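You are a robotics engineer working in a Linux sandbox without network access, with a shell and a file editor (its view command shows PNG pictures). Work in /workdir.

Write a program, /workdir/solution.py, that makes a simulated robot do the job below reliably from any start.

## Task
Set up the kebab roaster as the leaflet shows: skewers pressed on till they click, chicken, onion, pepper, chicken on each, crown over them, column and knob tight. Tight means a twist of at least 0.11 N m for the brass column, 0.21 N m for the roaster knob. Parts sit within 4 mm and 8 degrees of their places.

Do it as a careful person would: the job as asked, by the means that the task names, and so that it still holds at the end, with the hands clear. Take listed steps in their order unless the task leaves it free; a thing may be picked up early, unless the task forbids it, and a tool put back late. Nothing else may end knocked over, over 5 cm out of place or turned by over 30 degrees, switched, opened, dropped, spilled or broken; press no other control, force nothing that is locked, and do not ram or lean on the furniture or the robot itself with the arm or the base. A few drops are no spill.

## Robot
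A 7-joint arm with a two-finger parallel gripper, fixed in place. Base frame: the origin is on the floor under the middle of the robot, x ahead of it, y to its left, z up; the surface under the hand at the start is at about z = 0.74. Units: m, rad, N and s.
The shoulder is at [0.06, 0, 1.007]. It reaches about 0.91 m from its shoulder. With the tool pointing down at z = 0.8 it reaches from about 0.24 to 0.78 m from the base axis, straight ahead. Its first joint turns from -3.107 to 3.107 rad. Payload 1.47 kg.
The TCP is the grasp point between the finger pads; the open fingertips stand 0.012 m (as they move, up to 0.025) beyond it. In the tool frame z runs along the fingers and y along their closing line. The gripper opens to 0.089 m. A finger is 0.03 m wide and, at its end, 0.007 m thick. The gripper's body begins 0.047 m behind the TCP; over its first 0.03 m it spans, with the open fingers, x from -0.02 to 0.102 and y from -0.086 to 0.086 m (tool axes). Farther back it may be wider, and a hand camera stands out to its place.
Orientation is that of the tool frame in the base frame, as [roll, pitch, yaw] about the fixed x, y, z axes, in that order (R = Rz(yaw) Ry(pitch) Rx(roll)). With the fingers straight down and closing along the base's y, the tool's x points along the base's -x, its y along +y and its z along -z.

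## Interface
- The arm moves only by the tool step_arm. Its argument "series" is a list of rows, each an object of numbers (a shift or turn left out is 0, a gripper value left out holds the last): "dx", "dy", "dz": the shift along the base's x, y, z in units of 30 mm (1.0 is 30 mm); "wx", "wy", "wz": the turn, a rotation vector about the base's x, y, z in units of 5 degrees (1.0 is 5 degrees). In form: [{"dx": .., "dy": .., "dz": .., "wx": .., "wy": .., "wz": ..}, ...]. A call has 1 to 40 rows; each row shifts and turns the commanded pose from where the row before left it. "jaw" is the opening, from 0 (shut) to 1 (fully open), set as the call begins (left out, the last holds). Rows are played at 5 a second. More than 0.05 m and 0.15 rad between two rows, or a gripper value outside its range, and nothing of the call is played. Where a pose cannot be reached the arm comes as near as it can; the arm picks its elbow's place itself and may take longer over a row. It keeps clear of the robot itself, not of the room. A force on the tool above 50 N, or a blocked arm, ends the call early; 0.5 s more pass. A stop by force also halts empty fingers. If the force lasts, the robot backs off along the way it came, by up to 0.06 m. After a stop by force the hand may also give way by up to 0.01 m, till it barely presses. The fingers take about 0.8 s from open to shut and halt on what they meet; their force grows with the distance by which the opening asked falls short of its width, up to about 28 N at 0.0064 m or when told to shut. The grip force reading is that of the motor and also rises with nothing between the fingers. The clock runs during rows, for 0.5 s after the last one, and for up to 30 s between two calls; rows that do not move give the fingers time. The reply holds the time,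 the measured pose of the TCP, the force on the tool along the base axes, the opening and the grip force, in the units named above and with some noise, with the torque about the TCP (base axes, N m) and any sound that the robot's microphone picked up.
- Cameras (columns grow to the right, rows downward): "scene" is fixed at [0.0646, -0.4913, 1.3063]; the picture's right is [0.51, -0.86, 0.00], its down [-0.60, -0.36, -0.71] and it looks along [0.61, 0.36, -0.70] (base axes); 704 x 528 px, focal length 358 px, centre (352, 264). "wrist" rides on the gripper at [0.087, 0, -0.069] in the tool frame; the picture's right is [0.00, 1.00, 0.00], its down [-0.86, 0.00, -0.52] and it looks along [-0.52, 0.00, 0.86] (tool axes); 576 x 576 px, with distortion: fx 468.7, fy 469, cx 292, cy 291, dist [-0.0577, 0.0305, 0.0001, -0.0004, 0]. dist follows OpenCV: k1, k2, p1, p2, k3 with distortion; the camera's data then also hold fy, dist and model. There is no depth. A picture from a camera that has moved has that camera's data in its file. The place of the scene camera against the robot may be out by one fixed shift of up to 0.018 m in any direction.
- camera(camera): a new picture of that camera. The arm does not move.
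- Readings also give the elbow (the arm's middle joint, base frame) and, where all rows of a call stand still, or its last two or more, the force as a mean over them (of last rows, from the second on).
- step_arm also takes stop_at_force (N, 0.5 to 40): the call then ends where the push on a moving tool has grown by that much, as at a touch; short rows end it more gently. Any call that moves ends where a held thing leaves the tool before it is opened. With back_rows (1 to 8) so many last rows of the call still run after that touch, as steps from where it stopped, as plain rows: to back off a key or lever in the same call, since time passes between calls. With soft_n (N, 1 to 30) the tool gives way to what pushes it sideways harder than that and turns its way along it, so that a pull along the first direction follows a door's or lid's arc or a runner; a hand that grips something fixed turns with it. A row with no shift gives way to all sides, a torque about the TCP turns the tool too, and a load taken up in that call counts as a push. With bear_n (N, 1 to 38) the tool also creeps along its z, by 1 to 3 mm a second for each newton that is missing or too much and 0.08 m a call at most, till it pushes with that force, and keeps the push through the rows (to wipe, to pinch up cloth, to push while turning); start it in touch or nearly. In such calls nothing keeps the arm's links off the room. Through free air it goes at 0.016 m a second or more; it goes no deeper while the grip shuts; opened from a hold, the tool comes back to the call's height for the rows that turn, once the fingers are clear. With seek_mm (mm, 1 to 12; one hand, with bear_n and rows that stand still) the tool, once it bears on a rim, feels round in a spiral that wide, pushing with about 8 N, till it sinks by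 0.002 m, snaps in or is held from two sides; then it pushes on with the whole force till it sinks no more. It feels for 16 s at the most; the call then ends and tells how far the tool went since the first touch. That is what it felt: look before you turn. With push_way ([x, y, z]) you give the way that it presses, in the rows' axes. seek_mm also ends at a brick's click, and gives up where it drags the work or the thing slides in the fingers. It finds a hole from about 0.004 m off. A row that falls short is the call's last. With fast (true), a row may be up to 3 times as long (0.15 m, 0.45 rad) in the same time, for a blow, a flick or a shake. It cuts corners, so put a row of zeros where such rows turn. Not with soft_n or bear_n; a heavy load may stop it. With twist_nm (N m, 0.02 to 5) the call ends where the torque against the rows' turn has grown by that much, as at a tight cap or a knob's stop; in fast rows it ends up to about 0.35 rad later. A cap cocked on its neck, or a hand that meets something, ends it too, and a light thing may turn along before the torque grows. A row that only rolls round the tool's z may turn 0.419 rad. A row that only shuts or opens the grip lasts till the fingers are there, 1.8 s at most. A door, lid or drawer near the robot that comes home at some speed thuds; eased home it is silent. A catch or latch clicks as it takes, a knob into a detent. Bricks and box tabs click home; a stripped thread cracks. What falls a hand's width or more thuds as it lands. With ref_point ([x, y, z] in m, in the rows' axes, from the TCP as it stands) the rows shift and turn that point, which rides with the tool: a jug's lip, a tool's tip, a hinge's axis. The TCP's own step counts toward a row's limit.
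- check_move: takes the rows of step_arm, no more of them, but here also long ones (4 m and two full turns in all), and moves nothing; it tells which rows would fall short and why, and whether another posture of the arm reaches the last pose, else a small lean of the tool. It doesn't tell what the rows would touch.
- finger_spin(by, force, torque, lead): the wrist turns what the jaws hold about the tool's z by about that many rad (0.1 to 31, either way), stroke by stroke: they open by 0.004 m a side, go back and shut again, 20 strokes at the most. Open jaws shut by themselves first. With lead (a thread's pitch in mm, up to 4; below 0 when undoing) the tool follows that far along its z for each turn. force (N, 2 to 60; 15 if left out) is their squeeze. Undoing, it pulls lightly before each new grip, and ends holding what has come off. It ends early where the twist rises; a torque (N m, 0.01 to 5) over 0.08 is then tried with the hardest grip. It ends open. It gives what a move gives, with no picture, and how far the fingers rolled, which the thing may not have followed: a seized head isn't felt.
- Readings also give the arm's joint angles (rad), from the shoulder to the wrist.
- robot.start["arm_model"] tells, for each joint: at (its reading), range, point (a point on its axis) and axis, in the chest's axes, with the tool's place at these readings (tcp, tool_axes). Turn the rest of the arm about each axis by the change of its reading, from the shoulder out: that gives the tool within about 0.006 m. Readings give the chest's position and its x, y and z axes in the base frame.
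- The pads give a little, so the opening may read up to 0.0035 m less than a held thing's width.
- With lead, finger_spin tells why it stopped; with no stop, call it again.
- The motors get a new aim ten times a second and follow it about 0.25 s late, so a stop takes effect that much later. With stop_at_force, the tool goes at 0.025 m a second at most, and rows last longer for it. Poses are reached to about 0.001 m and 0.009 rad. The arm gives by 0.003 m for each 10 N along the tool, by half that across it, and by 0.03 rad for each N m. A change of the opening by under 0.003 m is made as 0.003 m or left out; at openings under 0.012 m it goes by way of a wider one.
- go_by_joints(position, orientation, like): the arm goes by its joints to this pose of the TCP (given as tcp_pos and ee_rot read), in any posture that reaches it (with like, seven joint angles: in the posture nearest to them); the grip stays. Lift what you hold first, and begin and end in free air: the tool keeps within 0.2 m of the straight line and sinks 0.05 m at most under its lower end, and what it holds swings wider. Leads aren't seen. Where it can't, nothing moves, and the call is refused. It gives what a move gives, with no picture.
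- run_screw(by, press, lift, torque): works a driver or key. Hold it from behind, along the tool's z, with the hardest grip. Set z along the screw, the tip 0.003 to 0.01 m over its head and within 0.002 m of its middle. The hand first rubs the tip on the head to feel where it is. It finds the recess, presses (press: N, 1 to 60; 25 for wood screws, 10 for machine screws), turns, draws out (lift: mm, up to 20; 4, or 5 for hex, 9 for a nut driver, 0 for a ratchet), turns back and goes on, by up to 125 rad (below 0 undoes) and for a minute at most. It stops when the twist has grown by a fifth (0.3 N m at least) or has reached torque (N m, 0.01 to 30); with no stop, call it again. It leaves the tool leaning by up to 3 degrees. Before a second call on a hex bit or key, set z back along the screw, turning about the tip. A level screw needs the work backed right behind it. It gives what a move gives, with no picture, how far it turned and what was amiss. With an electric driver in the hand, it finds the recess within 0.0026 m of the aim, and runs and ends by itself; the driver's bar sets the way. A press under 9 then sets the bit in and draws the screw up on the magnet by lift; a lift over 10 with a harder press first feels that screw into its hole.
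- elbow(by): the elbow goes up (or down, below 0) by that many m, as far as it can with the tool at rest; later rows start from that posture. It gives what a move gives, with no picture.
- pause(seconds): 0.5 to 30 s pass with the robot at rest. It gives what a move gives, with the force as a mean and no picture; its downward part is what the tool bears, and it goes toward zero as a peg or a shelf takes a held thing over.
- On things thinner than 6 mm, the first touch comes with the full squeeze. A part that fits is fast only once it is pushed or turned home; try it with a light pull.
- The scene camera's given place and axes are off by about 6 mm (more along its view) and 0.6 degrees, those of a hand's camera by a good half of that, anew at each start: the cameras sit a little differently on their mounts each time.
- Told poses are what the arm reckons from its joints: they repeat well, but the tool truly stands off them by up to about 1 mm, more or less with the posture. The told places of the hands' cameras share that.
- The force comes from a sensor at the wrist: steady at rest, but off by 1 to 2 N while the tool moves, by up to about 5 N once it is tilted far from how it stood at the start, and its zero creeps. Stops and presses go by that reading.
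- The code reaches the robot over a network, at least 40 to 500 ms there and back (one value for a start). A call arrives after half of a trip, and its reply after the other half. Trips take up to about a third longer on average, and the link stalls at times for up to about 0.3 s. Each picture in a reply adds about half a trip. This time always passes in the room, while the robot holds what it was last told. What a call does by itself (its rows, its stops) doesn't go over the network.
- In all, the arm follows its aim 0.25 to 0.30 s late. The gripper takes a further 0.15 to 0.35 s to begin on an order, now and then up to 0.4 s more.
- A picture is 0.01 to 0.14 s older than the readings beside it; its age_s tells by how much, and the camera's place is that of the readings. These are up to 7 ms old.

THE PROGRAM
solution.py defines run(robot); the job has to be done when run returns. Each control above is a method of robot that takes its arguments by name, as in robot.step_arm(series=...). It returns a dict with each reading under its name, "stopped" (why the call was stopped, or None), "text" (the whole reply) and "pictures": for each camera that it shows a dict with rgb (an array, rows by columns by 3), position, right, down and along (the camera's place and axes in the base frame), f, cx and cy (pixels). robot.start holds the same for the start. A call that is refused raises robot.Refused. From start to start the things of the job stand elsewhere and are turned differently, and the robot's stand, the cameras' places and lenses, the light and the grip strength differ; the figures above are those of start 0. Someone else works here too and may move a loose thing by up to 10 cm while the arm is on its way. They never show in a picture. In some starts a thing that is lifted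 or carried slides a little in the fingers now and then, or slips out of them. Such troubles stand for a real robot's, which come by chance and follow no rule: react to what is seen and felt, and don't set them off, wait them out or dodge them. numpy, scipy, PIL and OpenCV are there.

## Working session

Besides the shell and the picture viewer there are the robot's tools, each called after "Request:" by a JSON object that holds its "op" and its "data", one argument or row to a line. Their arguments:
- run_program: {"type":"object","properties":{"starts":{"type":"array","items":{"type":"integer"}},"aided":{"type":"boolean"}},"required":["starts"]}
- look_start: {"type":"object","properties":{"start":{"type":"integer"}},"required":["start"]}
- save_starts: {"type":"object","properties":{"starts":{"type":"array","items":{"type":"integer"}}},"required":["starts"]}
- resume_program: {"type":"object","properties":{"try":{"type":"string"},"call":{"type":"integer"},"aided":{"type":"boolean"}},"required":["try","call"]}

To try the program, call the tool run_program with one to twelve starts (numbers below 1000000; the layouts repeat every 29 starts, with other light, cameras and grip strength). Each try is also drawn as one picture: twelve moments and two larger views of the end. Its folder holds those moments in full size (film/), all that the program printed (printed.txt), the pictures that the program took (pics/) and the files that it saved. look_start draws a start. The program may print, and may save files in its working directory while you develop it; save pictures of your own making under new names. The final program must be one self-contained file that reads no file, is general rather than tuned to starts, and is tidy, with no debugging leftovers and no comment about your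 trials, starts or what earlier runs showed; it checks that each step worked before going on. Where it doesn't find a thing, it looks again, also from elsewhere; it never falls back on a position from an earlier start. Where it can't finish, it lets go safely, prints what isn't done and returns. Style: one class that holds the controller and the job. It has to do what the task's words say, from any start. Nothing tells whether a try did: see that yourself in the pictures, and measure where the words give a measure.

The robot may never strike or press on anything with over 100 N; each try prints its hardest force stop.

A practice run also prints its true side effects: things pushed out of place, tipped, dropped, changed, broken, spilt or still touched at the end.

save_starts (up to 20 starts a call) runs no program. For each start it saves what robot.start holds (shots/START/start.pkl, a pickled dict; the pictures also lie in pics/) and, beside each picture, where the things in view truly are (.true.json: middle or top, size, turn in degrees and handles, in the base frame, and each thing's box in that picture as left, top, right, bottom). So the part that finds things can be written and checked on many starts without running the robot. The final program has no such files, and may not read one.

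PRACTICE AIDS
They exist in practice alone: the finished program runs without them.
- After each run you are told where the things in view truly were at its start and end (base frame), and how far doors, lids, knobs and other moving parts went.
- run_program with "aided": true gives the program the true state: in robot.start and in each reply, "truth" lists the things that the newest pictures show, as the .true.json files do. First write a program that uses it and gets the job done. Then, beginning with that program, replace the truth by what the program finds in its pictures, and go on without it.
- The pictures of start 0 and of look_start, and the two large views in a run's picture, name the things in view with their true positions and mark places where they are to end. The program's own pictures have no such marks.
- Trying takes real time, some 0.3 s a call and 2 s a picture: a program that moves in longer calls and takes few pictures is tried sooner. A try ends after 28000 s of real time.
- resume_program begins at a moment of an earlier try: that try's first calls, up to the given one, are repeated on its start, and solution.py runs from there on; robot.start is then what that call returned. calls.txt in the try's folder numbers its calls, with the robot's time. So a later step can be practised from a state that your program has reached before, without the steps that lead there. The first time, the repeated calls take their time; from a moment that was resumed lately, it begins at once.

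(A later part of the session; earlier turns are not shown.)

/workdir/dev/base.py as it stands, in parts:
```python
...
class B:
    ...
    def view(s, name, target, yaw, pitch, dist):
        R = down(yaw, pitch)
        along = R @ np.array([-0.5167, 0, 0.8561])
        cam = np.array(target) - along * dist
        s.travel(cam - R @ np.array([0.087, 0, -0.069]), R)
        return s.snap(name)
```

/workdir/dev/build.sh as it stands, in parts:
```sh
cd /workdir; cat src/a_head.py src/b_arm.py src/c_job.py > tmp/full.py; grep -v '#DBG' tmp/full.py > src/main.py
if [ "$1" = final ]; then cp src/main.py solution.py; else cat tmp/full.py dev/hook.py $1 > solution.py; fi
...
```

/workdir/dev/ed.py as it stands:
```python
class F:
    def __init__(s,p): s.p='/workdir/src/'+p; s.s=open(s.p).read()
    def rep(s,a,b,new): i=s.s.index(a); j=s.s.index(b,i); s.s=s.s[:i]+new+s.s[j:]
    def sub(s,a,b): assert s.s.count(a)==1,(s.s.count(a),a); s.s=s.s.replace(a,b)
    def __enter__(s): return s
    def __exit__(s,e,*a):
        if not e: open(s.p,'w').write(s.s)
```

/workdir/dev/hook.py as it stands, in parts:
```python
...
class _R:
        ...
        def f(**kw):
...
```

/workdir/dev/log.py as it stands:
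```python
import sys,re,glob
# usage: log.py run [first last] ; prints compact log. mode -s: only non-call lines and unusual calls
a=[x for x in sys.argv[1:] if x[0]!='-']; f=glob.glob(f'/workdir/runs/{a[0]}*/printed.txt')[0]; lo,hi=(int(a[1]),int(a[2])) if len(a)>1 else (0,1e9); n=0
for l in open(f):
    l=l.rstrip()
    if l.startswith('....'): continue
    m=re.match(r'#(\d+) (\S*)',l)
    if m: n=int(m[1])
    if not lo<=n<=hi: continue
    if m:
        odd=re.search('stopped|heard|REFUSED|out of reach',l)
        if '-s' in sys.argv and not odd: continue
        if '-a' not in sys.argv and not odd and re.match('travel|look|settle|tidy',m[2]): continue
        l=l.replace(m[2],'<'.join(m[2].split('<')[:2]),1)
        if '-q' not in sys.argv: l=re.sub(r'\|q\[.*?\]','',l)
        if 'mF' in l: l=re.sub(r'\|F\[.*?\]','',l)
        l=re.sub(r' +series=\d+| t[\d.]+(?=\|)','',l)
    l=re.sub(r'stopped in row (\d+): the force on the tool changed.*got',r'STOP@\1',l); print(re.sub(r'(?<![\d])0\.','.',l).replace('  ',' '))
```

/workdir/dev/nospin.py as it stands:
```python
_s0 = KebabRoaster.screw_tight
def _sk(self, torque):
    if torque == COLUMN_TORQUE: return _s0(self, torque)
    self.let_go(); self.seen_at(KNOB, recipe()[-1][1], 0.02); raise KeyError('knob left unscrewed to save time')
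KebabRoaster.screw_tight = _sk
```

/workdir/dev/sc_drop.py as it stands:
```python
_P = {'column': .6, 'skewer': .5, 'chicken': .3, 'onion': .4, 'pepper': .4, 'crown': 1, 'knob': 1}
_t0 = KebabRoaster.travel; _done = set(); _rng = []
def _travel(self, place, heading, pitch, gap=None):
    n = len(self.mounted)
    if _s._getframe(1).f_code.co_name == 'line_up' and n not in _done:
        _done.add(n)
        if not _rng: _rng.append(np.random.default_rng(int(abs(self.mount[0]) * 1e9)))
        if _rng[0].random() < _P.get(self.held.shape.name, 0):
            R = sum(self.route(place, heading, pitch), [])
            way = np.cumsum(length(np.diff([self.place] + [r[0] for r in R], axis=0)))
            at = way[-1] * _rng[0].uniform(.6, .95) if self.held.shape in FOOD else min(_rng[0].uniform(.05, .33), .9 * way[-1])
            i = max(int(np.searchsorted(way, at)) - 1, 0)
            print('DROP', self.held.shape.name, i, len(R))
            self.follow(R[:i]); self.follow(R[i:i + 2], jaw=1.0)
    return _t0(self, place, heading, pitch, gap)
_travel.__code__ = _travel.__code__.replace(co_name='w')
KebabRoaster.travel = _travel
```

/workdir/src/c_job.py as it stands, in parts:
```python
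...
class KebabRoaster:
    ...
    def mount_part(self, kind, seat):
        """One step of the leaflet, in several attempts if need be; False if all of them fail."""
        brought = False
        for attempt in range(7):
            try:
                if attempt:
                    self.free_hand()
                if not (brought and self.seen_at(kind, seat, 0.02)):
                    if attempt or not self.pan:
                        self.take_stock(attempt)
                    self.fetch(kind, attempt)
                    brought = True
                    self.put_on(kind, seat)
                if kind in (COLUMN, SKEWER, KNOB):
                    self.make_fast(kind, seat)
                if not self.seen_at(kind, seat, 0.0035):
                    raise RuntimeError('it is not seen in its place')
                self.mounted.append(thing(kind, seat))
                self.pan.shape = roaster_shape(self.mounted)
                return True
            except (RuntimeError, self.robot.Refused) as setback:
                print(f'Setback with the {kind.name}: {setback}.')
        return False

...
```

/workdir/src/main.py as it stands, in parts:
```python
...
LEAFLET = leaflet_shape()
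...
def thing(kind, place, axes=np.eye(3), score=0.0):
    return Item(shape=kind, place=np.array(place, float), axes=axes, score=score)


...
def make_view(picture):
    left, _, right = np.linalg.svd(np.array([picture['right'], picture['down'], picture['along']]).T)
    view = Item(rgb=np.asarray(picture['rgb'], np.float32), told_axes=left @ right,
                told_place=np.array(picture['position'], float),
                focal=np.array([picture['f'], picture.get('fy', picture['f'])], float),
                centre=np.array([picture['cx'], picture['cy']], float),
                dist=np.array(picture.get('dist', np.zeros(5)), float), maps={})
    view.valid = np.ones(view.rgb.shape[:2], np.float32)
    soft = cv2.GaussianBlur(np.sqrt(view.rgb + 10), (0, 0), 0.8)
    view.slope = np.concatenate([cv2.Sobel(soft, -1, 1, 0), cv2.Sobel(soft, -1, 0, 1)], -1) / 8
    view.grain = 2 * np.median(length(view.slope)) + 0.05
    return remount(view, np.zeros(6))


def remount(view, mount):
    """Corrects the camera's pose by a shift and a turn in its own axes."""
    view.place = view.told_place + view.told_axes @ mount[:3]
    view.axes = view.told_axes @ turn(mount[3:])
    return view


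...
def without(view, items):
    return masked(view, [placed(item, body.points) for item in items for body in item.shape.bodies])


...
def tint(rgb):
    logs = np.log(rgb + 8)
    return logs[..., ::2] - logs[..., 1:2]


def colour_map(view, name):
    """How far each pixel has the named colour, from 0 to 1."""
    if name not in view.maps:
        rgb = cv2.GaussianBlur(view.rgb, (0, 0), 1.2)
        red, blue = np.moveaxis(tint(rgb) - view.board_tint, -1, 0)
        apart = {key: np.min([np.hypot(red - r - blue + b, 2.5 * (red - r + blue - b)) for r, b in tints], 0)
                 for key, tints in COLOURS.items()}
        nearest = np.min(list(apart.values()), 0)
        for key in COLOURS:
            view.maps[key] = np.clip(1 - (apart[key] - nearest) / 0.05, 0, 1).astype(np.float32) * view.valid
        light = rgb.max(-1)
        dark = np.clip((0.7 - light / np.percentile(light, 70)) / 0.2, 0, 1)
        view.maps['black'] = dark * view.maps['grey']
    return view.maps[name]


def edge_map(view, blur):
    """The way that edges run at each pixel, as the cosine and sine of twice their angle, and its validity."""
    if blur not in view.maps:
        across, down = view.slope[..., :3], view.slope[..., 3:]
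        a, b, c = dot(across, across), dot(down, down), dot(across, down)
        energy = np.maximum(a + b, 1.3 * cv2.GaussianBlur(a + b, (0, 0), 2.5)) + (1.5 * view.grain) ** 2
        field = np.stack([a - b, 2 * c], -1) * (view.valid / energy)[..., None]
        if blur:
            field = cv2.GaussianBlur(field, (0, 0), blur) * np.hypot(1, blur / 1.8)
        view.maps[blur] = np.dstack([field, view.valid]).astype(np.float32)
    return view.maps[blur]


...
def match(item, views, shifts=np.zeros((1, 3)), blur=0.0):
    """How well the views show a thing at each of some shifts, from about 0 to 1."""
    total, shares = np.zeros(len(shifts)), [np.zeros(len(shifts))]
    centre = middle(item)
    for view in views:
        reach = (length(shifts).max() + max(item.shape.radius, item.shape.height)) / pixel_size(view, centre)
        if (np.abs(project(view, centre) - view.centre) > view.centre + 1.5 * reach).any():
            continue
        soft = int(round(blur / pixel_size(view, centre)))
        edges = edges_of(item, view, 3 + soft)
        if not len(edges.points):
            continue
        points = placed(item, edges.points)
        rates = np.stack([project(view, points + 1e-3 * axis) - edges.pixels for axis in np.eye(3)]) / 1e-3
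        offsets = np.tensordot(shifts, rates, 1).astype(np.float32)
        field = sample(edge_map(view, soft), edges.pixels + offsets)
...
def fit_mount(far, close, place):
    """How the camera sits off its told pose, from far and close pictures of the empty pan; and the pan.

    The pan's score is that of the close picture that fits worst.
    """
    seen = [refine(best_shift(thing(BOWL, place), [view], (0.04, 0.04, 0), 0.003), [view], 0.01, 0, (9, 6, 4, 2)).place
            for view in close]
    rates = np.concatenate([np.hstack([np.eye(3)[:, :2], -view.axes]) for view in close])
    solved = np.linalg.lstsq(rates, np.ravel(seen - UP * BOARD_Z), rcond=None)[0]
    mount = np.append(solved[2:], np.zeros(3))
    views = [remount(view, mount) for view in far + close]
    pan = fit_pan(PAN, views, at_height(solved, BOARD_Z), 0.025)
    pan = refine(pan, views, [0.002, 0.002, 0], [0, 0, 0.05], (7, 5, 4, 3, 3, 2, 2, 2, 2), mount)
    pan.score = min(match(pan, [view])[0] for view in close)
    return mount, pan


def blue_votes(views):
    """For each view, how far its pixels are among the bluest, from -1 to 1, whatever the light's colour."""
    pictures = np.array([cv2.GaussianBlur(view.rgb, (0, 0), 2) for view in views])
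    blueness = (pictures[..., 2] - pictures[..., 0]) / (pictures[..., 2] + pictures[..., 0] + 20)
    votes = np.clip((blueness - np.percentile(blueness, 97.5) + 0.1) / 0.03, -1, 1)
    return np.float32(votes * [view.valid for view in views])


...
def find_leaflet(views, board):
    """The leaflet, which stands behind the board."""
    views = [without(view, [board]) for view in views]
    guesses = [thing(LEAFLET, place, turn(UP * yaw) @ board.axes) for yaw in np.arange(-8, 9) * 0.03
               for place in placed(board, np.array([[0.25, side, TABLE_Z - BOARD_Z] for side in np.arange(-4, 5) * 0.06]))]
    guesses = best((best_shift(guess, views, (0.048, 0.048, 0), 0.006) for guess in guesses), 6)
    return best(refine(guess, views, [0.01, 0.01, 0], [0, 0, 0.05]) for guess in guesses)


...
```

```bash
cd /workdir && for d in runs/018*; do echo "$d: $(grep '^#' $d/printed.txt | tail -1 | cut -c1-50) || $(tail -1 $d/printed.txt | cut -c1-90)"; done; tail -9 runs/018_start192/printed.txt | cut -c1-200; free -m
```

```text
runs/018_start180: #20 look<look_from<survey camera camera=wrist take ||    mount [-0.0001  0.0035 -0.0003 -0.0038  0.0055  0.0005] pan [0.4912 0.3779 0.754 ] yaw 
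runs/018_start183: #22 look<look_from<survey camera camera=wrist take ||    pan [0.0258 0.0501] [0.0007] 0.57
runs/018_start187: #20 look<look_from<survey camera camera=wrist take ||    stock onion 3 [0.86 0.84 0.78 0.15 0.11]
runs/018_start190: #22 look<look_from<survey camera camera=wrist take ||    mount [ 0.0001 -0.0031 -0.0068 -0.0044 -0.0004 -0.0044] pan [0.3749 0.2691 0.754 ] yaw 
runs/018_start191: #22 look<look_from<survey camera camera=wrist take ||    mount [ 0.0051 -0.0004  0.0014  0.0041  0.0027 -0.0007] pan [0.5262 0.4107 0.754 ] yaw 
runs/018_start192: #22 look<look_from<survey camera camera=wrist take ||    stock column 1 [0.5  0.15 0.13]
runs/018_start194: #22 look<look_from<survey camera camera=wrist take ||    mount [ 0.0001  0.     -0.0061  0.0003  0.0083 -0.0026] pan [0.387  0.3455 0.754 ] yaw 
runs/018_start196: #22 look<look_from<survey camera camera=wrist take ||    mount [-0.0048 -0.0013 -0.0059 -0.0058  0.0043  0.0024] pan [0.5001 0.0228 0.754 ] yaw 
runs/018_start197: #22 look<look_from<survey camera camera=wrist take ||    pan [-0.0471  0.1876] [0.0005] 0.51
runs/018_start200: #22 look<look_from<survey camera camera=wrist take ||    stock column 1 [0.59 0.18 0.13]
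runs/018_start201: #22 look<look_from<survey camera camera=wrist take || #22 look<look_from<survey camera camera=wrist taken
runs/018_start202: #22 look<look_from<survey camera camera=wrist take ||    mount [ 0.002   0.0012  0.0015 -0.003   0.0038 -0.0019] pan [0.3496 0.3808 0.754 ] yaw 
#20 look<look_from<survey camera camera=wrist taken
#21 travel<look_from  series=11 jaw=1.0 t39.5|[0.4303,0.3591,0.9724]|F[0.0,0.1,0.0]|mF[0.11,0.22,0.22]|T[-0.01,0.01,0.0]|gap0.0888|gf0.1|q[-0.026,0.34,0.843,1.71,-0.08,1.304,-2.072]
#22 look<look_from<survey camera camera=wrist taken
   mount [ 0.0002 -0.      0.0054 -0.0044 -0.0012  0.0019] pan [0.4627 0.3499 0.754 ] yaw -45 tilt 0.0 s 0.41
   pan [0.0632 0.0296] [0.0006] 0.5
   stock pepper 3 [0.76 0.73 0.7  0.25 0.25]
   stock chicken 6 [0.78 0.75 0.71 0.68 0.63 0.54 0.29 0.28]
   stock onion 3 [0.81 0.76 0.67 0.16 0.14]
   stock column 1 [0.5  0.15 0.13]
               total        used        free      shared  buff/cache   available
Mem:            3984         311        3732          13         130        3673
Swap:              0           0           0
```

```bash
cd /workdir/dev; cat > e.py <<'E'
from ed import F
with F('a_head.py') as f:
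    f.sub("""    if blur not in view.maps:
        across, down""","""    if blur not in view.maps:
        for stale in [key for key in view.maps if isinstance(key, int)][:-1]:
            del view.maps[stale]
        across, down""")
    f.sub("rgb=np.asarray(picture['rgb'], np.float32)","rgb=np.ascontiguousarray(picture['rgb'], np.uint8)")
    f.sub("np.sqrt(view.rgb + 10)","np.sqrt(np.float32(view.rgb) + 10)")
    f.sub("rgb = cv2.GaussianBlur(view.rgb, (0, 0), 1.2)","rgb = cv2.GaussianBlur(np.float32(view.rgb), (0, 0), 1.2)")
    f.sub("cv2.GaussianBlur(view.rgb, (0, 0), 2)","cv2.GaussianBlur(np.float32(view.rgb), (0, 0), 2)")
    f.sub("np.log(rgb + 8)","np.log(np.float32(rgb) + 8)")
    f.sub("views = [remount(view, mount) for view in far + close]\n    pan = fit_pan","views = [remount(view, mount) for view in far + close]\n    pan = fit_pan")
    f.sub("    views = [without(view, [board]) for view in views]\n    guesses = [thing(LEAFLET","    for view in views:\n        view.maps.clear()\n    views = [without(view, [board]) for view in views]\n    guesses = [thing(LEAFLET")
E
python3 e.py; sh build.sh "dev/sc_drop.py dev/nospin.py"; grep -n '\.rgb' ../src/main.py | cut -c1-120; python3 t.py
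```

```text
250:    view.valid = np.ones(view.rgb.shape[:2], np.float32)
251:    soft = cv2.GaussianBlur(np.sqrt(np.float32(view.rgb) + 10), (0, 0), 0.8)
308:        rgb = cv2.GaussianBlur(np.float32(view.rgb), (0, 0), 1.2)
566:            bore, face = (sample(view.rgb, project(view, placed(item, ring(radius, 0)))).mean() for radius in (0.001
649:    pictures = np.array([cv2.GaussianBlur(np.float32(view.rgb), (0, 0), 2) for view in views])
686:    return np.median(np.concatenate([tint(sample(v.rgb, p))[sample(v.valid, p) > 0.99] for v, p in zip(views, pixels
import 79 79 42 0
load 183 183 46 1
board 199 191 47 3
bowl 209 209 48 4
mount 255 255 48 9
leaflet 262 186 49 21
pepper 262 212 49 23
chicken 262 208 49 24
onion 262 208 49 25
column 262 210 49 26
crown 262 195 49 36
knob 262 214 49 37
skewer 262 214 49 38
fallen 262 214 49 53
```

Request:
{"op": "run_program", "data": {
  "starts": [180,183,187,190,191,192,194,196,197,200,201,202]
}}

```text
start 180: the program ran to its end; ended at 1391 s after 400 calls; force stops 0; side effects: none; picture: runs/019_start180/film.png
truly, at the start (base frame, m): roaster pan middle [0.491, 0.378, 0.766], turned -45.0 degrees; chicken chunk middle [0.271, 0.351, 0.765], turned -29.0 degrees; onion round middle [0.515, 0.583, 0.76], turned -105.0 degrees; green pepper chunk middle [0.428, 0.605, 0.759], turned -45.0 degrees; chicken chunk middle [0.328, 0.505, 0.765], turned -49.0 degrees; chicken chunk middle [0.391, 0.548, 0.765], turned -108.0 degrees; onion round middle [0.091, 0.515, 0.76], turned -80.0 degrees; green pepper chunk middle [0.373, 0.66, 0.759], turned -45.0 degrees; chicken chunk middle [0.148, 0.588, 0.765], turned -39.0 degrees; chicken chunk middle [0.223, 0.449, 0.765], turned -177.0 degrees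; onion round middle [0.168, 0.653, 0.755], turned -138.0 degrees; green pepper chunk middle [0.317, 0.715, 0.759], turned -45.0 degrees; chicken chunk middle [0.249, 0.668, 0.765], turned 35.0 degrees; three-armed crown middle [0.739, 0.044, 0.759], turned 10.0 degrees; upright skewer middle [0.548, 0.145, 0.821], turned -45.0 degrees; upright skewer middle [0.601, 0.198, 0.821], turned -45.0 degrees
truly, at the end (base frame, m): roaster pan middle [0.49, 0.378, 0.766], turned -45.0 degrees; chicken chunk middle [0.271, 0.351, 0.765], turned -29.0 degrees; onion round middle [0.515, 0.583, 0.76], turned -105.0 degrees; green pepper chunk middle [0.428, 0.605, 0.759], turned -45.0 degrees; chicken chunk middle [0.328, 0.505, 0.765], turned -49.0 degrees; chicken chunk middle [0.391, 0.548, 0.765], turned -108.0 degrees; onion round middle [0.091, 0.515, 0.76], turned -80.0 degrees; green pepper chunk middle [0.373, 0.66, 0.759], turned -45.0 degrees; chicken chunk middle [0.148, 0.588, 0.765], turned -39.0 degrees; chicken chunk middle [0.223, 0.449, 0.765], turned -177.0 degrees; onion round middle [0.168, 0.653, 0.755], turned -138.0 degrees; green pepper chunk middle [0.317, 0.715, 0.759], turned -45.0 degrees; chicken chunk middle [0.249, 0.668, 0.765], turned 35.0 degrees; three-armed crown middle [0.739, 0.044, 0.759], turned 10.0 degrees; upright skewer middle [0.537, 0.424, 0.827], turned 4.0 degrees; upright skewer middle [0.553, 0.274, 0.844], turned 5.0 degrees
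                                                                                                   ..........                                                                                                                                                                                                                                                                                                  ..........                                                                                                                                                                                                                                                                                                  ..........                                                                                                                                                                                                                                                                                                  ..........                                                                                                                                                                                                                                                                                                  ..........                                                                                                                                                                                                                                                                                                  ..........                                                                                                                                                                                                                                                                                                  ..........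                                                                                                                                                                                                                                                                                                  ..........

start 183: the program ran to its end; ended at 2050 s after 829 calls; force stops 0; side effects: none; picture: runs/019_start183/film.png
truly, at the start (base frame, m): roaster pan middle [0.36, 0.451, 0.766], turned -44.0 degrees; chicken chunk middle [0.156, 0.426, 0.765], turned 4.0 degrees; onion round middle [0.084, 0.592, 0.76], turned -127.0 degrees; green pepper chunk middle [0.292, 0.677, 0.759], turned -44.0 degrees; chicken chunk middle [0.314, 0.265, 0.765], turned 108.0 degrees; chicken chunk middle [0.185, 0.541, 0.765], turned -160.0 degrees; onion round middle [0.154, 0.654, 0.76], turned 164.0 degrees; green pepper chunk middle [0.236, 0.731, 0.759], turned -44.0 degrees; chicken chunk middle [0.4, 0.639, 0.765], turned 81.0 degrees; chicken chunk middle [-0.057, 0.635, 0.758], turned -69.0 degrees; onion round middle [0.25, 0.613, 0.76], turned 155.0 degrees; green pepper chunk middle [0.18, 0.785, 0.759], turned -44.0 degrees; chicken chunk middle [-0.014, 0.558, 0.765], turned 34.0 degrees; three-armed crown middle [0.569, 0.14, 0.759], turned -77.0 degrees; upright skewer middle [0.42, 0.219, 0.821], turned -44.0 degrees; upright skewer middle [0.472, 0.273, 0.821], turned -44.0 degrees
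truly, at the end (base frame, m): roaster pan middle [0.36, 0.452, 0.766], turned -44.0 degrees; chicken chunk middle [0.377, 0.39, 0.788], turned -70.0 degrees; onion round middle [0.404, 0.499, 0.806], turned -165.0 degrees; green pepper chunk middle [0.297, 0.468, 0.818], turned 80.0 degrees; chicken chunk middle [0.406, 0.499, 0.834], turned 83.0 degrees; chicken chunk middle [0.405, 0.5, 0.788], turned 144.0 degrees; onion round middle [0.378, 0.39, 0.806], turned 80.0 degrees; green pepper chunk middle [0.404, 0.5, 0.818], turned -55.0 degrees; chicken chunk middle [0.298, 0.468, 0.788], turned 171.0 degrees; chicken chunk middle [0.378, 0.39, 0.834], turned 89.0 degrees; onion round middle [0.297, 0.468, 0.806], turned -22.0 degrees; green pepper chunk middle [0.377, 0.389, 0.818], turned -148.0 degrees; chicken chunk middle [0.298, 0.468, 0.834], turned 168.0 degrees; three-armed crown middle [0.371, 0.464, 0.881], turned -44.0 degrees; upright skewer middle [0.405, 0.499, 0.827], turned 32.0 degrees; upright skewer middle [0.297, 0.468, 0.827], turned 136.0 degrees
                                                                                                   ..........                                                                                                                                                                                                                                                                                                  ..........                                                                                                                                                                                                                                                                                                  ..........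                                                                                                                                                                                                                                                                                                  ..........                                                                                                                                                                                                                                                                                                  ..........                                                                                                                                                                                                                                                                                                  ..........                                                                                                                                                                                                                                                                                                  ..........                                                                                                                                                                                                                                                                                                  ..........

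start 187: the program ran to its end; ended at 708 s after 156 calls; force stops 0; side effects: none; picture: runs/019_start187/film.png
truly, at the start (base frame, m): roaster pan middle [0.513, 0.348, 0.766], turned -45.0 degrees; chicken chunk middle [0.284, 0.339, 0.765], turned -135.0 degrees; onion round middle [0.678, 0.404, 0.76], turned -59.0 degrees; green pepper chunk middle [0.448, 0.574, 0.759], turned -45.0 degrees; chicken chunk middle [0.266, 0.481, 0.765], turned 137.0 degrees; chicken chunk middle [0.227, 0.376, 0.765], turned 128.0 degrees; onion round middle [0.332, 0.56, 0.76], turned 20.0 degrees; green pepper chunk middle [0.393, 0.628, 0.759], turned -45.0 degrees; chicken chunk middle [0.241, 0.56, 0.765], turned -30.0 degrees; chicken chunk middle [0.128, 0.56, 0.759], turned 26.0 degrees; onion round middle [0.281, 0.626, 0.76], turned -45.0 degrees; green pepper chunk middle [0.337, 0.683, 0.759], turned -45.0 degrees; chicken chunk middle [0.136, 0.46, 0.765], turned -149.0 degrees; three-armed crown middle [0.775, 0.102, 0.759], turned 51.0 degrees; upright skewer middle [0.571, 0.115, 0.821], turned -45.0 degrees; upright skewer middle [0.624, 0.168, 0.821], turned -45.0 degrees
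truly, at the end (base frame, m): roaster pan middle [0.513, 0.348, 0.766], turned -45.0 degrees; chicken chunk middle [0.284, 0.339, 0.765], turned -135.0 degrees; onion round middle [0.678, 0.404, 0.76], turned -59.0 degrees; green pepper chunk middle [0.448, 0.574, 0.759], turned -45.0 degrees; chicken chunk middle [0.266, 0.481, 0.765], turned 137.0 degrees; chicken chunk middle [0.227, 0.376, 0.765], turned 128.0 degrees; onion round middle [0.332, 0.56, 0.76], turned 20.0 degrees; green pepper chunk middle [0.393, 0.628, 0.759], turned -45.0 degrees; chicken chunk middle [0.241, 0.56, 0.765], turned -30.0 degrees; chicken chunk middle [0.128, 0.56, 0.759], turned 26.0 degrees; onion round middle [0.281, 0.626, 0.76], turned -45.0 degrees; green pepper chunk middle [0.337, 0.683, 0.759], turned -45.0 degrees; chicken chunk middle [0.136, 0.46, 0.765], turned -149.0 degrees; three-armed crown middle [0.775, 0.102, 0.759], turned 51.0 degrees; upright skewer middle [0.571, 0.115, 0.821], turned -45.0 degrees; upright skewer middle [0.624, 0.168, 0.821], turned -45.0 degrees
                                                                                                   ..........                                                                                                                                                                                                                                                                                                  ..........                                                                                                                                                                                                                                                                                                  ..........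                                                                                                                                                                                                                                                                                                  ..........                                                                                                                                                                                                                                                                                                  ..........                                                                                                                                                                                                                                                                                                  ..........                                                                                                                                                                                                                                                                                                  ..........                                                                                                                                                                                                                                                                                                  ..........

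start 190: the program ran to its end; ended at 1374 s after 552 calls; force stops 0; side effects: none; picture: runs/019_start190/film.png
truly, at the start (base frame, m): roaster pan middle [0.375, 0.268, 0.766], turned 24.0 degrees; chicken chunk middle [0.188, 0.449, 0.765], turned -3.0 degrees; onion round middle [0.052, 0.398, 0.758], turned -46.0 degrees; green pepper chunk middle [0.359, 0.531, 0.759], turned -44.0 degrees; chicken chunk middle [0.158, 0.337, 0.765], turned 129.0 degrees; chicken chunk middle [0.135, 0.415, 0.765], turned -44.0 degrees; onion round middle [0.231, 0.543, 0.76], turned -78.0 degrees; green pepper chunk middle [0.303, 0.586, 0.759], turned -44.0 degrees; chicken chunk middle [0.41, 0.575, 0.759], turned 50.0 degrees; chicken chunk middle [0.07, 0.507, 0.765], turned -169.0 degrees; onion round middle [0.16, 0.562, 0.76], turned -135.0 degrees; green pepper chunk middle [0.247, 0.64, 0.759], turned -44.0 degrees; chicken chunk middle [0.291, 0.478, 0.765], turned 122.0 degrees; three-armed crown middle [0.645, -0.049, 0.76], turned 85.0 degrees; upright skewer middle [0.483, 0.072, 0.821], turned -44.0 degrees; upright skewer middle [0.536, 0.126, 0.821], turned -44.0 degrees
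truly, at the end (base frame, m): roaster pan middle [0.375, 0.269, 0.766], turned 20.0 degrees; chicken chunk middle [0.352, 0.329, 0.788], turned 110.0 degrees; onion round middle [0.353, 0.329, 0.819], turned -51.0 degrees; green pepper chunk middle [0.353, 0.33, 0.831], turned 20.0 degrees; chicken chunk middle [0.44, 0.258, 0.788], turned -11.0 degrees; chicken chunk middle [0.334, 0.219, 0.788], turned 89.0 degrees; onion round middle [0.352, 0.329, 0.806], turned -106.0 degrees; green pepper chunk middle [0.338, 0.486, 0.759], turned 15.0 degrees; chicken chunk middle [0.41, 0.575, 0.759], turned 50.0 degrees; chicken chunk middle [0.07, 0.507, 0.765], turned -169.0 degrees; onion round middle [0.44, 0.258, 0.806], turned 141.0 degrees; green pepper chunk middle [0.247, 0.64, 0.759], turned -44.0 degrees; chicken chunk middle [0.291, 0.478, 0.765], turned 122.0 degrees; three-armed crown middle [0.645, -0.049, 0.76], turned 85.0 degrees; upright skewer middle [0.334, 0.218, 0.827], turned -43.0 degrees; upright skewer middle [0.353, 0.329, 0.827], turned 94.0 degrees
                                                                                                   ..........                                                                                                                                                                                                                                                                                                  ..........                                                                                                                                                                                                                                                                                                  ..........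                                                                                                                                                                                                                                                                                                  ..........                                                                                                                                                                                                                                                                                                  ..........                                                                                                                                                                                                                                                                                                  ..........                                                                                                                                                                                                                                                                                                  ..........                                                                                                                                                                                                                                                                                                  ..........

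start 191: the program ran to its end; ended at 1220 s after 350 calls; force stops 0; side effects: kb skewer2 on the floor; picture: runs/019_start191/film.png
truly, at the start (base frame, m): roaster pan middle [0.527, 0.411, 0.766], turned -37.0 degrees; chicken chunk middle [0.252, 0.598, 0.765], turned 126.0 degrees; onion round middle [0.341, 0.571, 0.76], turned -91.0 degrees; green pepper chunk middle [0.428, 0.605, 0.759], turned -45.0 degrees; chicken chunk middle [0.378, 0.231, 0.765], turned 160.0 degrees; chicken chunk middle [0.337, 0.291, 0.765], turned -103.0 degrees; onion round middle [0.211, 0.395, 0.76], turned -18.0 degrees; green pepper chunk middle [0.373, 0.66, 0.759], turned -45.0 degrees; chicken chunk middle [0.238, 0.683, 0.765], turned 34.0 degrees; chicken chunk middle [0.115, 0.516, 0.765], turned 28.0 degrees; onion round middle [0.146, 0.624, 0.757], turned -132.0 degrees; green pepper chunk middle [0.317, 0.715, 0.759], turned -45.0 degrees; chicken chunk middle [0.272, 0.332, 0.765], turned 160.0 degrees; three-armed crown middle [0.761, 0.168, 0.759], turned 23.0 degrees; upright skewer middle [0.548, 0.145, 0.821], turned -45.0 degrees; upright skewer middle [0.601, 0.198, 0.821], turned -45.0 degrees
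truly, at the end (base frame, m): roaster pan middle [0.525, 0.41, 0.766], turned -37.0 degrees; chicken chunk middle [0.252, 0.598, 0.765], turned 126.0 degrees; onion round middle [0.341, 0.571, 0.76], turned -91.0 degrees; green pepper chunk middle [0.428, 0.605, 0.759], turned -45.0 degrees; chicken chunk middle [0.378, 0.231, 0.765], turned 160.0 degrees; chicken chunk middle [0.337, 0.291, 0.765], turned -103.0 degrees; onion round middle [0.211, 0.395, 0.76], turned -18.0 degrees; green pepper chunk middle [0.373, 0.66, 0.759], turned -45.0 degrees; chicken chunk middle [0.115, 0.516, 0.765], turned 28.0 degrees; green pepper chunk middle [0.317, 0.715, 0.759], turned -45.0 degrees; chicken chunk middle [0.272, 0.332, 0.765], turned 160.0 degrees; three-armed crown middle [0.761, 0.168, 0.759], turned 23.0 degrees; upright skewer middle [0.564, 0.462, 0.827], turned 29.0 degrees; upright skewer middle [0.461, 0.418, 0.827], turned 92.0 degrees; upright skewer middle [0.199, 0.329, 0.008], turned -163.0 degrees; brass column middle [0.525, 0.41, 0.83], turned -20.0 degrees
                                                                                                   ..........                                                                                                                                                                                                                                                                                                  ..........                                                                                                                                                                                                                                                                                                  ..........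                                                                                                                                                                                                                                                                                                  ..........                                                                                                                                                                                                                                                                                                  ..........                                                                                                                                                                                                                                                                                                  ..........                                                                                                                                                                                                                                                                                                  ..........                                                                                                                                                                                                                                                                                                  ..........

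start 192: the program ran to its end; ended at 941 s after 297 calls; force stops 0; side effects: none; picture: runs/019_start192/film.png
truly, at the start (base frame, m): roaster pan middle [0.462, 0.35, 0.766], turned -45.0 degrees; chicken chunk middle [0.244, 0.396, 0.765], turned 142.0 degrees; onion round middle [0.256, 0.599, 0.76], turned -164.0 degrees; green pepper chunk middle [0.398, 0.576, 0.759], turned -45.0 degrees; chicken chunk middle [0.285, 0.462, 0.765], turned -45.0 degrees; chicken chunk middle [0.289, 0.277, 0.765], turned 13.0 degrees; onion round middle [0.494, 0.537, 0.76], turned -74.0 degrees; green pepper chunk middle [0.342, 0.631, 0.759], turned -45.0 degrees; chicken chunk middle [0.17, 0.562, 0.765], turned -88.0 degrees; chicken chunk middle [0.079, 0.562, 0.759], turned -137.0 degrees; onion round middle [0.127, 0.482, 0.76], turned -41.0 degrees; green pepper chunk middle [0.287, 0.686, 0.759], turned -45.0 degrees; chicken chunk middle [0.163, 0.383, 0.765], turned -83.0 degrees; three-armed crown middle [0.704, -0.021, 0.755], turned -105.0 degrees; upright skewer middle [0.52, 0.117, 0.821], turned -45.0 degrees; upright skewer middle [0.573, 0.17, 0.821], turned -45.0 degrees
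truly, at the end (base frame, m): roaster pan middle [0.462, 0.35, 0.766], turned -45.0 degrees; chicken chunk middle [0.244, 0.396, 0.765], turned 142.0 degrees; onion round middle [0.256, 0.599, 0.76], turned -164.0 degrees; green pepper chunk middle [0.398, 0.576, 0.759], turned -45.0 degrees; chicken chunk middle [0.285, 0.462, 0.765], turned -45.0 degrees; chicken chunk middle [0.289, 0.277, 0.765], turned 13.0 degrees; onion round middle [0.494, 0.537, 0.76], turned -74.0 degrees; green pepper chunk middle [0.342, 0.631, 0.759], turned -45.0 degrees; chicken chunk middle [0.17, 0.562, 0.765], turned -88.0 degrees; chicken chunk middle [0.079, 0.562, 0.759], turned -137.0 degrees; onion round middle [0.127, 0.482, 0.76], turned -41.0 degrees; green pepper chunk middle [0.287, 0.686, 0.759], turned -45.0 degrees; chicken chunk middle [0.163, 0.383, 0.765], turned -83.0 degrees; three-armed crown middle [0.704, -0.021, 0.755], turned -105.0 degrees; upright skewer middle [0.508, 0.396, 0.827], turned 16.0 degrees; upright skewer middle [0.399, 0.367, 0.827], turned -92.0 degrees
                                                                                                   ..........                                                                                                                                                                                                                                                                                                  ..........                                                                                                                                                                                                                                                                                                  ..........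                                                                                                                                                                                                                                                                                                  ..........                                                                                                                                                                                                                                                                                                  ..........                                                                                                                                                                                                                                                                                                  ..........                                                                                                                                                                                                                                                                                                  ..........                                                                                                                                                                                                                                                                                                  ..........

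start 194: the program ran to its end; ended at 1659 s after 607 calls; force stops 0; side effects: none; picture: runs/019_start194/film.png
truly, at the start (base frame, m): roaster pan middle [0.387, 0.345, 0.766], turned -46.0 degrees; chicken chunk middle [0.35, 0.166, 0.765], turned -68.0 degrees; onion round middle [0.22, 0.255, 0.76], turned 69.0 degrees; green pepper chunk middle [0.327, 0.573, 0.759], turned -46.0 degrees; chicken chunk middle [0.465, 0.508, 0.765], turned -111.0 degrees; chicken chunk middle [0.184, 0.446, 0.765], turned -5.0 degrees; onion round middle [0.071, 0.621, 0.757], turned 152.0 degrees; green pepper chunk middle [0.272, 0.629, 0.759], turned -46.0 degrees; chicken chunk middle [0.265, 0.53, 0.765], turned -128.0 degrees; chicken chunk middle [0.186, 0.627, 0.765], turned -146.0 degrees; onion round middle [0.258, 0.729, 0.758], turned 40.0 degrees; green pepper chunk middle [0.218, 0.685, 0.759], turned -46.0 degrees; chicken chunk middle [0.036, 0.493, 0.765], turned -2.0 degrees; three-armed crown middle [0.578, -0.043, 0.759], turned -166.0 degrees; upright skewer middle [0.439, 0.111, 0.821], turned -46.0 degrees; upright skewer middle [0.493, 0.163, 0.821], turned -46.0 degrees
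truly, at the end (base frame, m): roaster pan middle [0.386, 0.345, 0.766], turned -46.0 degrees; chicken chunk middle [0.35, 0.166, 0.765], turned -68.0 degrees; onion round middle [0.432, 0.39, 0.806], turned -11.0 degrees; green pepper chunk middle [0.324, 0.363, 0.818], turned 70.0 degrees; chicken chunk middle [0.465, 0.508, 0.765], turned -111.0 degrees; chicken chunk middle [0.324, 0.363, 0.788], turned 157.0 degrees; onion round middle [0.324, 0.363, 0.806], turned -67.0 degrees; green pepper chunk middle [0.433, 0.39, 0.818], turned -140.0 degrees; chicken chunk middle [0.401, 0.282, 0.788], turned -171.0 degrees; chicken chunk middle [0.432, 0.39, 0.788], turned -144.0 degrees; onion round middle [0.402, 0.282, 0.806], turned 104.0 degrees; green pepper chunk middle [0.388, 0.316, 0.764], turned -180.0 degrees; chicken chunk middle [0.036, 0.493, 0.765], turned -2.0 degrees; three-armed crown middle [0.578, -0.043, 0.759], turned -166.0 degrees; upright skewer middle [0.402, 0.282, 0.827], turned -86.0 degrees; upright skewer middle [0.433, 0.39, 0.827], turned 20.0 degrees
                                                                                                   ..........                                                                                                                                                                                                                                                                                                  ..........                                                                                                                                                                                                                                                                                                  ..........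                                                                                                                                                                                                                                                                                                  ..........                                                                                                                                                                                                                                                                                                  ..........                                                                                                                                                                                                                                                                                                  ..........                                                                                                                                                                                                                                                                                                  ..........                                                                                                                                                                                                                                                                                                  ..........

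start 196: the program ran to its end; ended at 1690 s after 693 calls; force stops 0; side effects: none; picture: runs/019_start196/film.png
truly, at the start (base frame, m): roaster pan middle [0.5, 0.023, 0.766], turned -3.0 degrees; chicken chunk middle [0.264, 0.152, 0.759], turned 89.0 degrees; onion round middle [0.509, 0.211, 0.76], turned -66.0 degrees; green pepper chunk middle [0.58, 0.225, 0.759], turned -90.0 degrees; chicken chunk middle [0.646, 0.274, 0.76], turned 2.0 degrees; chicken chunk middle [0.279, 0.046, 0.765], turned -16.0 degrees; onion round middle [0.64, 0.412, 0.758], turned 80.0 degrees; green pepper chunk middle [0.58, 0.303, 0.759], turned -90.0 degrees; chicken chunk middle [0.483, 0.295, 0.765], turned 79.0 degrees; chicken chunk middle [0.438, 0.225, 0.765], turned 126.0 degrees; onion round middle [0.434, 0.42, 0.76], turned -88.0 degrees; green pepper chunk middle [0.58, 0.381, 0.759], turned -90.0 degrees; chicken chunk middle [0.346, 0.383, 0.765], turned 45.0 degrees; three-armed crown middle [0.302, -0.359, 0.759], turned 156.0 degrees; upright skewer middle [0.34, -0.185, 0.821], turned -90.0 degrees; upright skewer middle [0.415, -0.185, 0.821], turned -90.0 degrees
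truly, at the end (base frame, m): roaster pan middle [0.5, 0.024, 0.766], turned -3.0 degrees; chicken chunk middle [0.554, -0.012, 0.834], turned -117.0 degrees; onion round middle [0.504, 0.089, 0.806], turned -72.0 degrees; green pepper chunk middle [0.504, 0.088, 0.818], turned 1.0 degrees; chicken chunk middle [0.442, -0.005, 0.834], turned 142.0 degrees; chicken chunk middle [0.503, 0.089, 0.834], turned -80.0 degrees; onion round middle [0.554, -0.012, 0.806], turned -96.0 degrees; green pepper chunk middle [0.555, -0.012, 0.818], turned 166.0 degrees; chicken chunk middle [0.441, -0.005, 0.788], turned -38.0 degrees; chicken chunk middle [0.504, 0.088, 0.788], turned -180.0 degrees; onion round middle [0.441, -0.006, 0.806], turned 164.0 degrees; green pepper chunk middle [0.442, -0.006, 0.818], turned 140.0 degrees; chicken chunk middle [0.554, -0.012, 0.788], turned -110.0 degrees; three-armed crown middle [0.512, 0.014, 0.881], turned -123.0 degrees; upright skewer middle [0.503, 0.089, 0.827], turned 97.0 degrees; upright skewer middle [0.442, -0.006, 0.827], turned 99.0 degrees
                                                                                                   ..........                                                                                                                                                                                                                                                                                                  ..........                                                                                                                                                                                                                                                                                                  ..........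                                                                                                                                                                                                                                                                                                  ..........                                                                                                                                                                                                                                                                                                  ..........                                                                                                                                                                                                                                                                                                  ..........                                                                                                                                                                                                                                                                                                  ..........                                                                                                                                                                                                                                                                                                  ..........

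start 197: the program ran to its end; ended at 2357 s after 887 calls; force stops 0; side effects: kb chicken2 on the floor; picture: runs/019_start197/film.png
truly, at the start (base frame, m): roaster pan middle [0.52, -0.031, 0.766], turned -89.0 degrees; chicken chunk middle [0.512, 0.393, 0.758], turned -179.0 degrees; onion round middle [0.347, -0.024, 0.76], turned -30.0 degrees; green pepper chunk middle [0.633, 0.175, 0.759], turned -89.0 degrees; chicken chunk middle [0.54, 0.155, 0.765], turned -4.0 degrees; chicken chunk middle [0.402, 0.37, 0.765], turned 90.0 degrees; onion round middle [0.334, 0.17, 0.76], turned -161.0 degrees; green pepper chunk middle [0.632, 0.253, 0.759], turned -89.0 degrees; chicken chunk middle [0.453, 0.167, 0.765], turned -92.0 degrees; chicken chunk middle [0.551, 0.249, 0.765], turned 35.0 degrees; onion round middle [0.321, 0.29, 0.758], turned -105.0 degrees; green pepper chunk middle [0.631, 0.331, 0.759], turned -89.0 degrees; chicken chunk middle [0.313, 0.368, 0.759], turned -90.0 degrees; three-armed crown middle [0.485, -0.43, 0.759], turned -54.0 degrees; upright skewer middle [0.397, -0.237, 0.821], turned -89.0 degrees; upright skewer middle [0.472, -0.236, 0.821], turned -89.0 degrees
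truly, at the end (base frame, m): roaster pan middle [0.519, -0.031, 0.766], turned -90.0 degrees; chicken chunk middle [0.583, -0.031, 0.834], turned 93.0 degrees; onion round middle [0.585, -0.031, 0.806], turned 111.0 degrees; green pepper chunk middle [0.585, -0.032, 0.818], turned -2.0 degrees; chicken chunk middle [0.486, 0.025, 0.788], turned -147.0 degrees; chicken chunk middle [0.487, -0.088, 0.788], turned -121.0 degrees; onion round middle [0.485, 0.025, 0.806], turned -21.0 degrees; green pepper chunk middle [0.486, 0.024, 0.818], turned 31.0 degrees; chicken chunk middle [0.584, -0.03, 0.788], turned -177.0 degrees; chicken chunk middle [0.452, -0.087, 0.011], turned -24.0 degrees; onion round middle [0.487, -0.088, 0.806], turned 59.0 degrees; green pepper chunk middle [0.486, -0.088, 0.818], turned 150.0 degrees; chicken chunk middle [0.486, 0.025, 0.834], turned 21.0 degrees; three-armed crown middle [0.485, -0.43, 0.759], turned -54.0 degrees; upright skewer middle [0.584, -0.031, 0.827], turned 17.0 degrees; upright skewer middle [0.486, 0.025, 0.827], turned 116.0 degrees
                                                                                                   ..........                                                                                                                                                                                                                                                                                                  ..........                                                                                                                                                                                                                                                                                                  ..........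                                                                                                                                                                                                                                                                                                  ..........                                                                                                                                                                                                                                                                                                  ..........                                                                                                                                                                                                                                                                                                  ..........                                                                                                                                                                                                                                                                                                  ..........                                                                                                                                                                                                                                                                                                  ..........

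start 200: the program ran to its end; ended at 1809 s after 530 calls; force stops 0; side effects: none; picture: runs/019_start200/film.png
truly, at the start (base frame, m): roaster pan middle [0.459, -0.144, 0.766], turned -90.0 degrees; chicken chunk middle [0.497, 0.076, 0.765], turned 176.0 degrees; onion round middle [0.301, -0.158, 0.76], turned 110.0 degrees; green pepper chunk middle [0.573, 0.061, 0.759], turned -90.0 degrees; chicken chunk middle [0.284, -0.085, 0.765], turned 76.0 degrees; chicken chunk middle [0.296, 0.038, 0.765], turned -67.0 degrees; onion round middle [0.64, 0.123, 0.755], turned 140.0 degrees; green pepper chunk middle [0.573, 0.139, 0.759], turned -90.0 degrees; chicken chunk middle [0.376, 0.157, 0.765], turned 167.0 degrees; chicken chunk middle [0.323, 0.228, 0.765], turned -66.0 degrees; onion round middle [0.614, -0.059, 0.76], turned 89.0 degrees; green pepper chunk middle [0.573, 0.217, 0.759], turned -90.0 degrees; chicken chunk middle [0.42, 0.257, 0.765], turned -18.0 degrees; three-armed crown middle [0.375, -0.534, 0.759], turned 117.0 degrees; upright skewer middle [0.335, -0.349, 0.821], turned -90.0 degrees; upright skewer middle [0.41, -0.349, 0.821], turned -90.0 degrees
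truly, at the end (base frame, m): roaster pan middle [0.456, -0.147, 0.766], turned -91.0 degrees; chicken chunk middle [0.497, 0.076, 0.765], turned 176.0 degrees; onion round middle [0.301, -0.158, 0.76], turned 110.0 degrees; green pepper chunk middle [0.573, 0.061, 0.759], turned -90.0 degrees; chicken chunk middle [0.284, -0.085, 0.765], turned 76.0 degrees; chicken chunk middle [0.296, 0.038, 0.765], turned -67.0 degrees; onion round middle [0.64, 0.123, 0.755], turned 140.0 degrees; green pepper chunk middle [0.573, 0.139, 0.759], turned -90.0 degrees; chicken chunk middle [0.323, 0.228, 0.765], turned -66.0 degrees; onion round middle [0.614, -0.059, 0.76], turned 89.0 degrees; green pepper chunk middle [0.573, 0.217, 0.759], turned -90.0 degrees; three-armed crown middle [0.375, -0.534, 0.759], turned 117.0 degrees; upright skewer middle [0.521, -0.148, 0.827], turned 14.0 degrees; upright skewer middle [0.41, -0.275, 0.776], turned 14.0 degrees; upright skewer middle [0.424, -0.09, 0.827], turned 95.0 degrees; brass column middle [0.456, -0.147, 0.83], turned -69.0 degrees
                                                                                                   ..........                                                                                                                                                                                                                                                                                                  ..........                                                                                                                                                                                                                                                                                                  ..........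                                                                                                                                                                                                                                                                                                  ..........                                                                                                                                                                                                                                                                                                  ..........                                                                                                                                                                                                                                                                                                  ..........                                                                                                                                                                                                                                                                                                  ..........                                                                                                                                                                                                                                                                                                  ..........

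start 201: the program ran to its end; ended at 2435 s after 928 calls; force stops 0; side effects: none; picture: runs/019_start201/film.png
truly, at the start (base frame, m): roaster pan middle [0.466, -0.089, 0.766], turned -91.0 degrees; chicken chunk middle [0.359, 0.299, 0.765], turned -144.0 degrees; onion round middle [0.625, -0.11, 0.76], turned 148.0 degrees; green pepper chunk middle [0.586, 0.113, 0.759], turned -91.0 degrees; chicken chunk middle [0.307, -0.029, 0.765], turned -99.0 degrees; chicken chunk middle [0.306, 0.213, 0.765], turned -141.0 degrees; onion round middle [0.464, 0.19, 0.76], turned -43.0 degrees; green pepper chunk middle [0.587, 0.191, 0.759], turned -91.0 degrees; chicken chunk middle [0.626, 0.033, 0.765], turned -161.0 degrees; chicken chunk middle [0.292, 0.337, 0.76], turned 61.0 degrees; onion round middle [0.652, 0.213, 0.756], turned -139.0 degrees; green pepper chunk middle [0.589, 0.269, 0.759], turned -91.0 degrees; chicken chunk middle [0.379, 0.111, 0.765], turned 161.0 degrees; three-armed crown middle [0.474, -0.514, 0.759], turned -162.0 degrees; upright skewer middle [0.337, -0.291, 0.821], turned -91.0 degrees; upright skewer middle [0.411, -0.293, 0.821], turned -91.0 degrees
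truly, at the end (base frame, m): roaster pan middle [0.498, -0.118, 0.766], turned -102.0 degrees; chicken chunk middle [0.562, -0.132, 0.834], turned 50.0 degrees; onion round middle [0.478, -0.056, 0.806], turned -133.0 degrees; green pepper chunk middle [0.478, -0.056, 0.818], turned -1.0 degrees; chicken chunk middle [0.455, -0.166, 0.788], turned 130.0 degrees; chicken chunk middle [0.495, -0.031, 0.779], turned 162.0 degrees; onion round middle [0.562, -0.133, 0.806], turned -159.0 degrees; green pepper chunk middle [0.561, -0.131, 0.818], turned 170.0 degrees; chicken chunk middle [0.478, -0.057, 0.788], turned -15.0 degrees; chicken chunk middle [0.478, -0.056, 0.834], turned 55.0 degrees; onion round middle [0.455, -0.165, 0.806], turned 83.0 degrees; green pepper chunk middle [0.455, -0.165, 0.818], turned 137.0 degrees; chicken chunk middle [0.563, -0.131, 0.788], turned 68.0 degrees; three-armed crown middle [0.474, -0.514, 0.759], turned -162.0 degrees; upright skewer middle [0.562, -0.132, 0.827], turned 165.0 degrees; upright skewer middle [0.479, -0.056, 0.827], turned -171.0 degrees
                                                                                                   ..........                                                                                                                                                                                                                                                                                                  ..........                                                                                                                                                                                                                                                                                                  ..........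                                                                                                                                                                                                                                                                                                  ..........                                                                                                                                                                                                                                                                                                  ..........                                                                                                                                                                                                                                                                                                  ..........                                                                                                                                                                                                                                                                                                  ..........                                                                                                                                                                                                                                                                                                  ..........

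start 202: the program ran to its end; ended at 1823 s after 593 calls; force stops 0; side effects: none; picture: runs/019_start202/film.png
truly, at the start (base frame, m): roaster pan middle [0.35, 0.381, 0.766], turned -45.0 degrees; chicken chunk middle [0.125, 0.413, 0.765], turned 47.0 degrees; onion round middle [0.05, 0.686, 0.754], turned 136.0 degrees; green pepper chunk middle [0.284, 0.607, 0.759], turned -45.0 degrees; chicken chunk middle [0.287, 0.215, 0.765], turned -87.0 degrees; chicken chunk middle [0.15, 0.32, 0.765], turned 56.0 degrees; onion round middle [0.075, 0.502, 0.76], turned 172.0 degrees; green pepper chunk middle [0.228, 0.662, 0.759], turned -45.0 degrees; chicken chunk middle [-0.016, 0.612, 0.759], turned -123.0 degrees; chicken chunk middle [-0.044, 0.544, 0.765], turned -109.0 degrees; onion round middle [0.155, 0.613, 0.76], turned 136.0 degrees; green pepper chunk middle [0.173, 0.717, 0.759], turned -45.0 degrees; chicken chunk middle [0.145, 0.537, 0.765], turned 179.0 degrees; three-armed crown middle [0.621, 0.038, 0.754], turned -168.0 degrees; upright skewer middle [0.408, 0.149, 0.821], turned -45.0 degrees; upright skewer middle [0.461, 0.202, 0.821], turned -45.0 degrees
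truly, at the end (base frame, m): roaster pan middle [0.349, 0.381, 0.766], turned -45.0 degrees; chicken chunk middle [0.396, 0.427, 0.788], turned 36.0 degrees; onion round middle [0.287, 0.398, 0.806], turned 16.0 degrees; green pepper chunk middle [0.284, 0.607, 0.759], turned -45.0 degrees; chicken chunk middle [0.367, 0.318, 0.788], turned -160.0 degrees; chicken chunk middle [0.286, 0.398, 0.788], turned 167.0 degrees; onion round middle [0.395, 0.427, 0.806], turned 36.0 degrees; green pepper chunk middle [0.228, 0.662, 0.759], turned -45.0 degrees; chicken chunk middle [-0.016, 0.612, 0.759], turned -123.0 degrees; chicken chunk middle [-0.044, 0.544, 0.765], turned -109.0 degrees; onion round middle [0.154, 0.614, 0.76], turned 137.0 degrees; green pepper chunk middle [0.173, 0.717, 0.759], turned -45.0 degrees; chicken chunk middle [0.156, 0.624, 0.778], turned -121.0 degrees; three-armed crown middle [0.621, 0.038, 0.754], turned -168.0 degrees; upright skewer middle [0.395, 0.427, 0.827], turned 35.0 degrees; upright skewer middle [0.287, 0.398, 0.827], turned 133.0 degrees
                                                                                                   ..........                                                                                                                                                                                                                                                                                                  ..........                                                                                                                                                                                                                                                                                                  ..........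                                                                                                                                                                                                                                                                                                  ..........                                                                                                                                                                                                                                                                                                  ..........                                                                                                                                                                                                                                                                                                  ..........                                                                                                                                                                                                                                                                                                  ..........                                                                                                                                                                                                                                                                                                  ..........
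```

```bash
cd /workdir; for s in 180 187 192 200; do echo == $s; python3 dev/log.py 019_start$s | awk '/^#/{n=$1} /Setback|DROP|SLID|ANEW|^real|REFUSED|out of reach|Traceback|Error/{print n,$0}' | sed 's/Setback with the //' | cut -c1-110; done
```

```text
== 180
#37 DROP column 6 13
#40 column: it is not between the fingers.
#110 DROP skewer 9 18
#113 skewer: it is not between the fingers.
#260 DROP skewer 13 35
#263 skewer: it is not between the fingers.
#308 skewer: it is not where it was seen.
#308 skewer: it has been moved.
#330 skewer: it has been moved.
#346 skewer: it is not where it was seen.
#346 skewer: it is not where it was seen.
#372 skewer: it is not where it was seen.
#390 skewer: it is not where it was seen.
#400 real 2546 cpu 498
== 187
#33 DROP column 2 13
#36 column: it is not between the fingers.
#58 column: the hand met something.
#59 column: there is no room for the hand.
#59 column: there is no room for the hand.
#117 column: the hand met something.
#118 column: there is no room for the hand.
#118 column: there is no room for the hand.
#156 real 2258 cpu 684
== 192
#61 DROP skewer 4 18
#64 skewer: it is not between the fingers.
#120 DROP skewer 19 34
#123 skewer: it is not between the fingers.
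#176 DROP skewer 8 12
#179 skewer: it is not between the fingers.
#179 skewer: there is no room for the hand.
#179 skewer: there is no room for the hand.
#231 skewer: there is no room for the hand.
#251 skewer: it is not where it was seen.
#251 skewer: there is no room for the hand.
#287 skewer: there is no room for the hand.
#297 real 1972 cpu 369
== 200
#95 DROP skewer 13 37
#98 skewer: it is not between the fingers.
#126 skewer: something holds it down.
#156   held [-.3 -1.2 89.9] [-.2 .5] .44 | [ 1.1 -1.2 90.7] [-.3 .5] .56 SLID
#170 skewer: it is not where it was seen.
#217 skewer: it has been moved.
#338 skewer: it could not be turned upright.
#410 skewer: it is not between the fingers.
#453 skewer: it has been moved.
#498 DROP skewer 21 40
#501 skewer: it is not between the fingers.
#528 skewer: it is not between the fingers.
#530 real 2981 cpu 536
```

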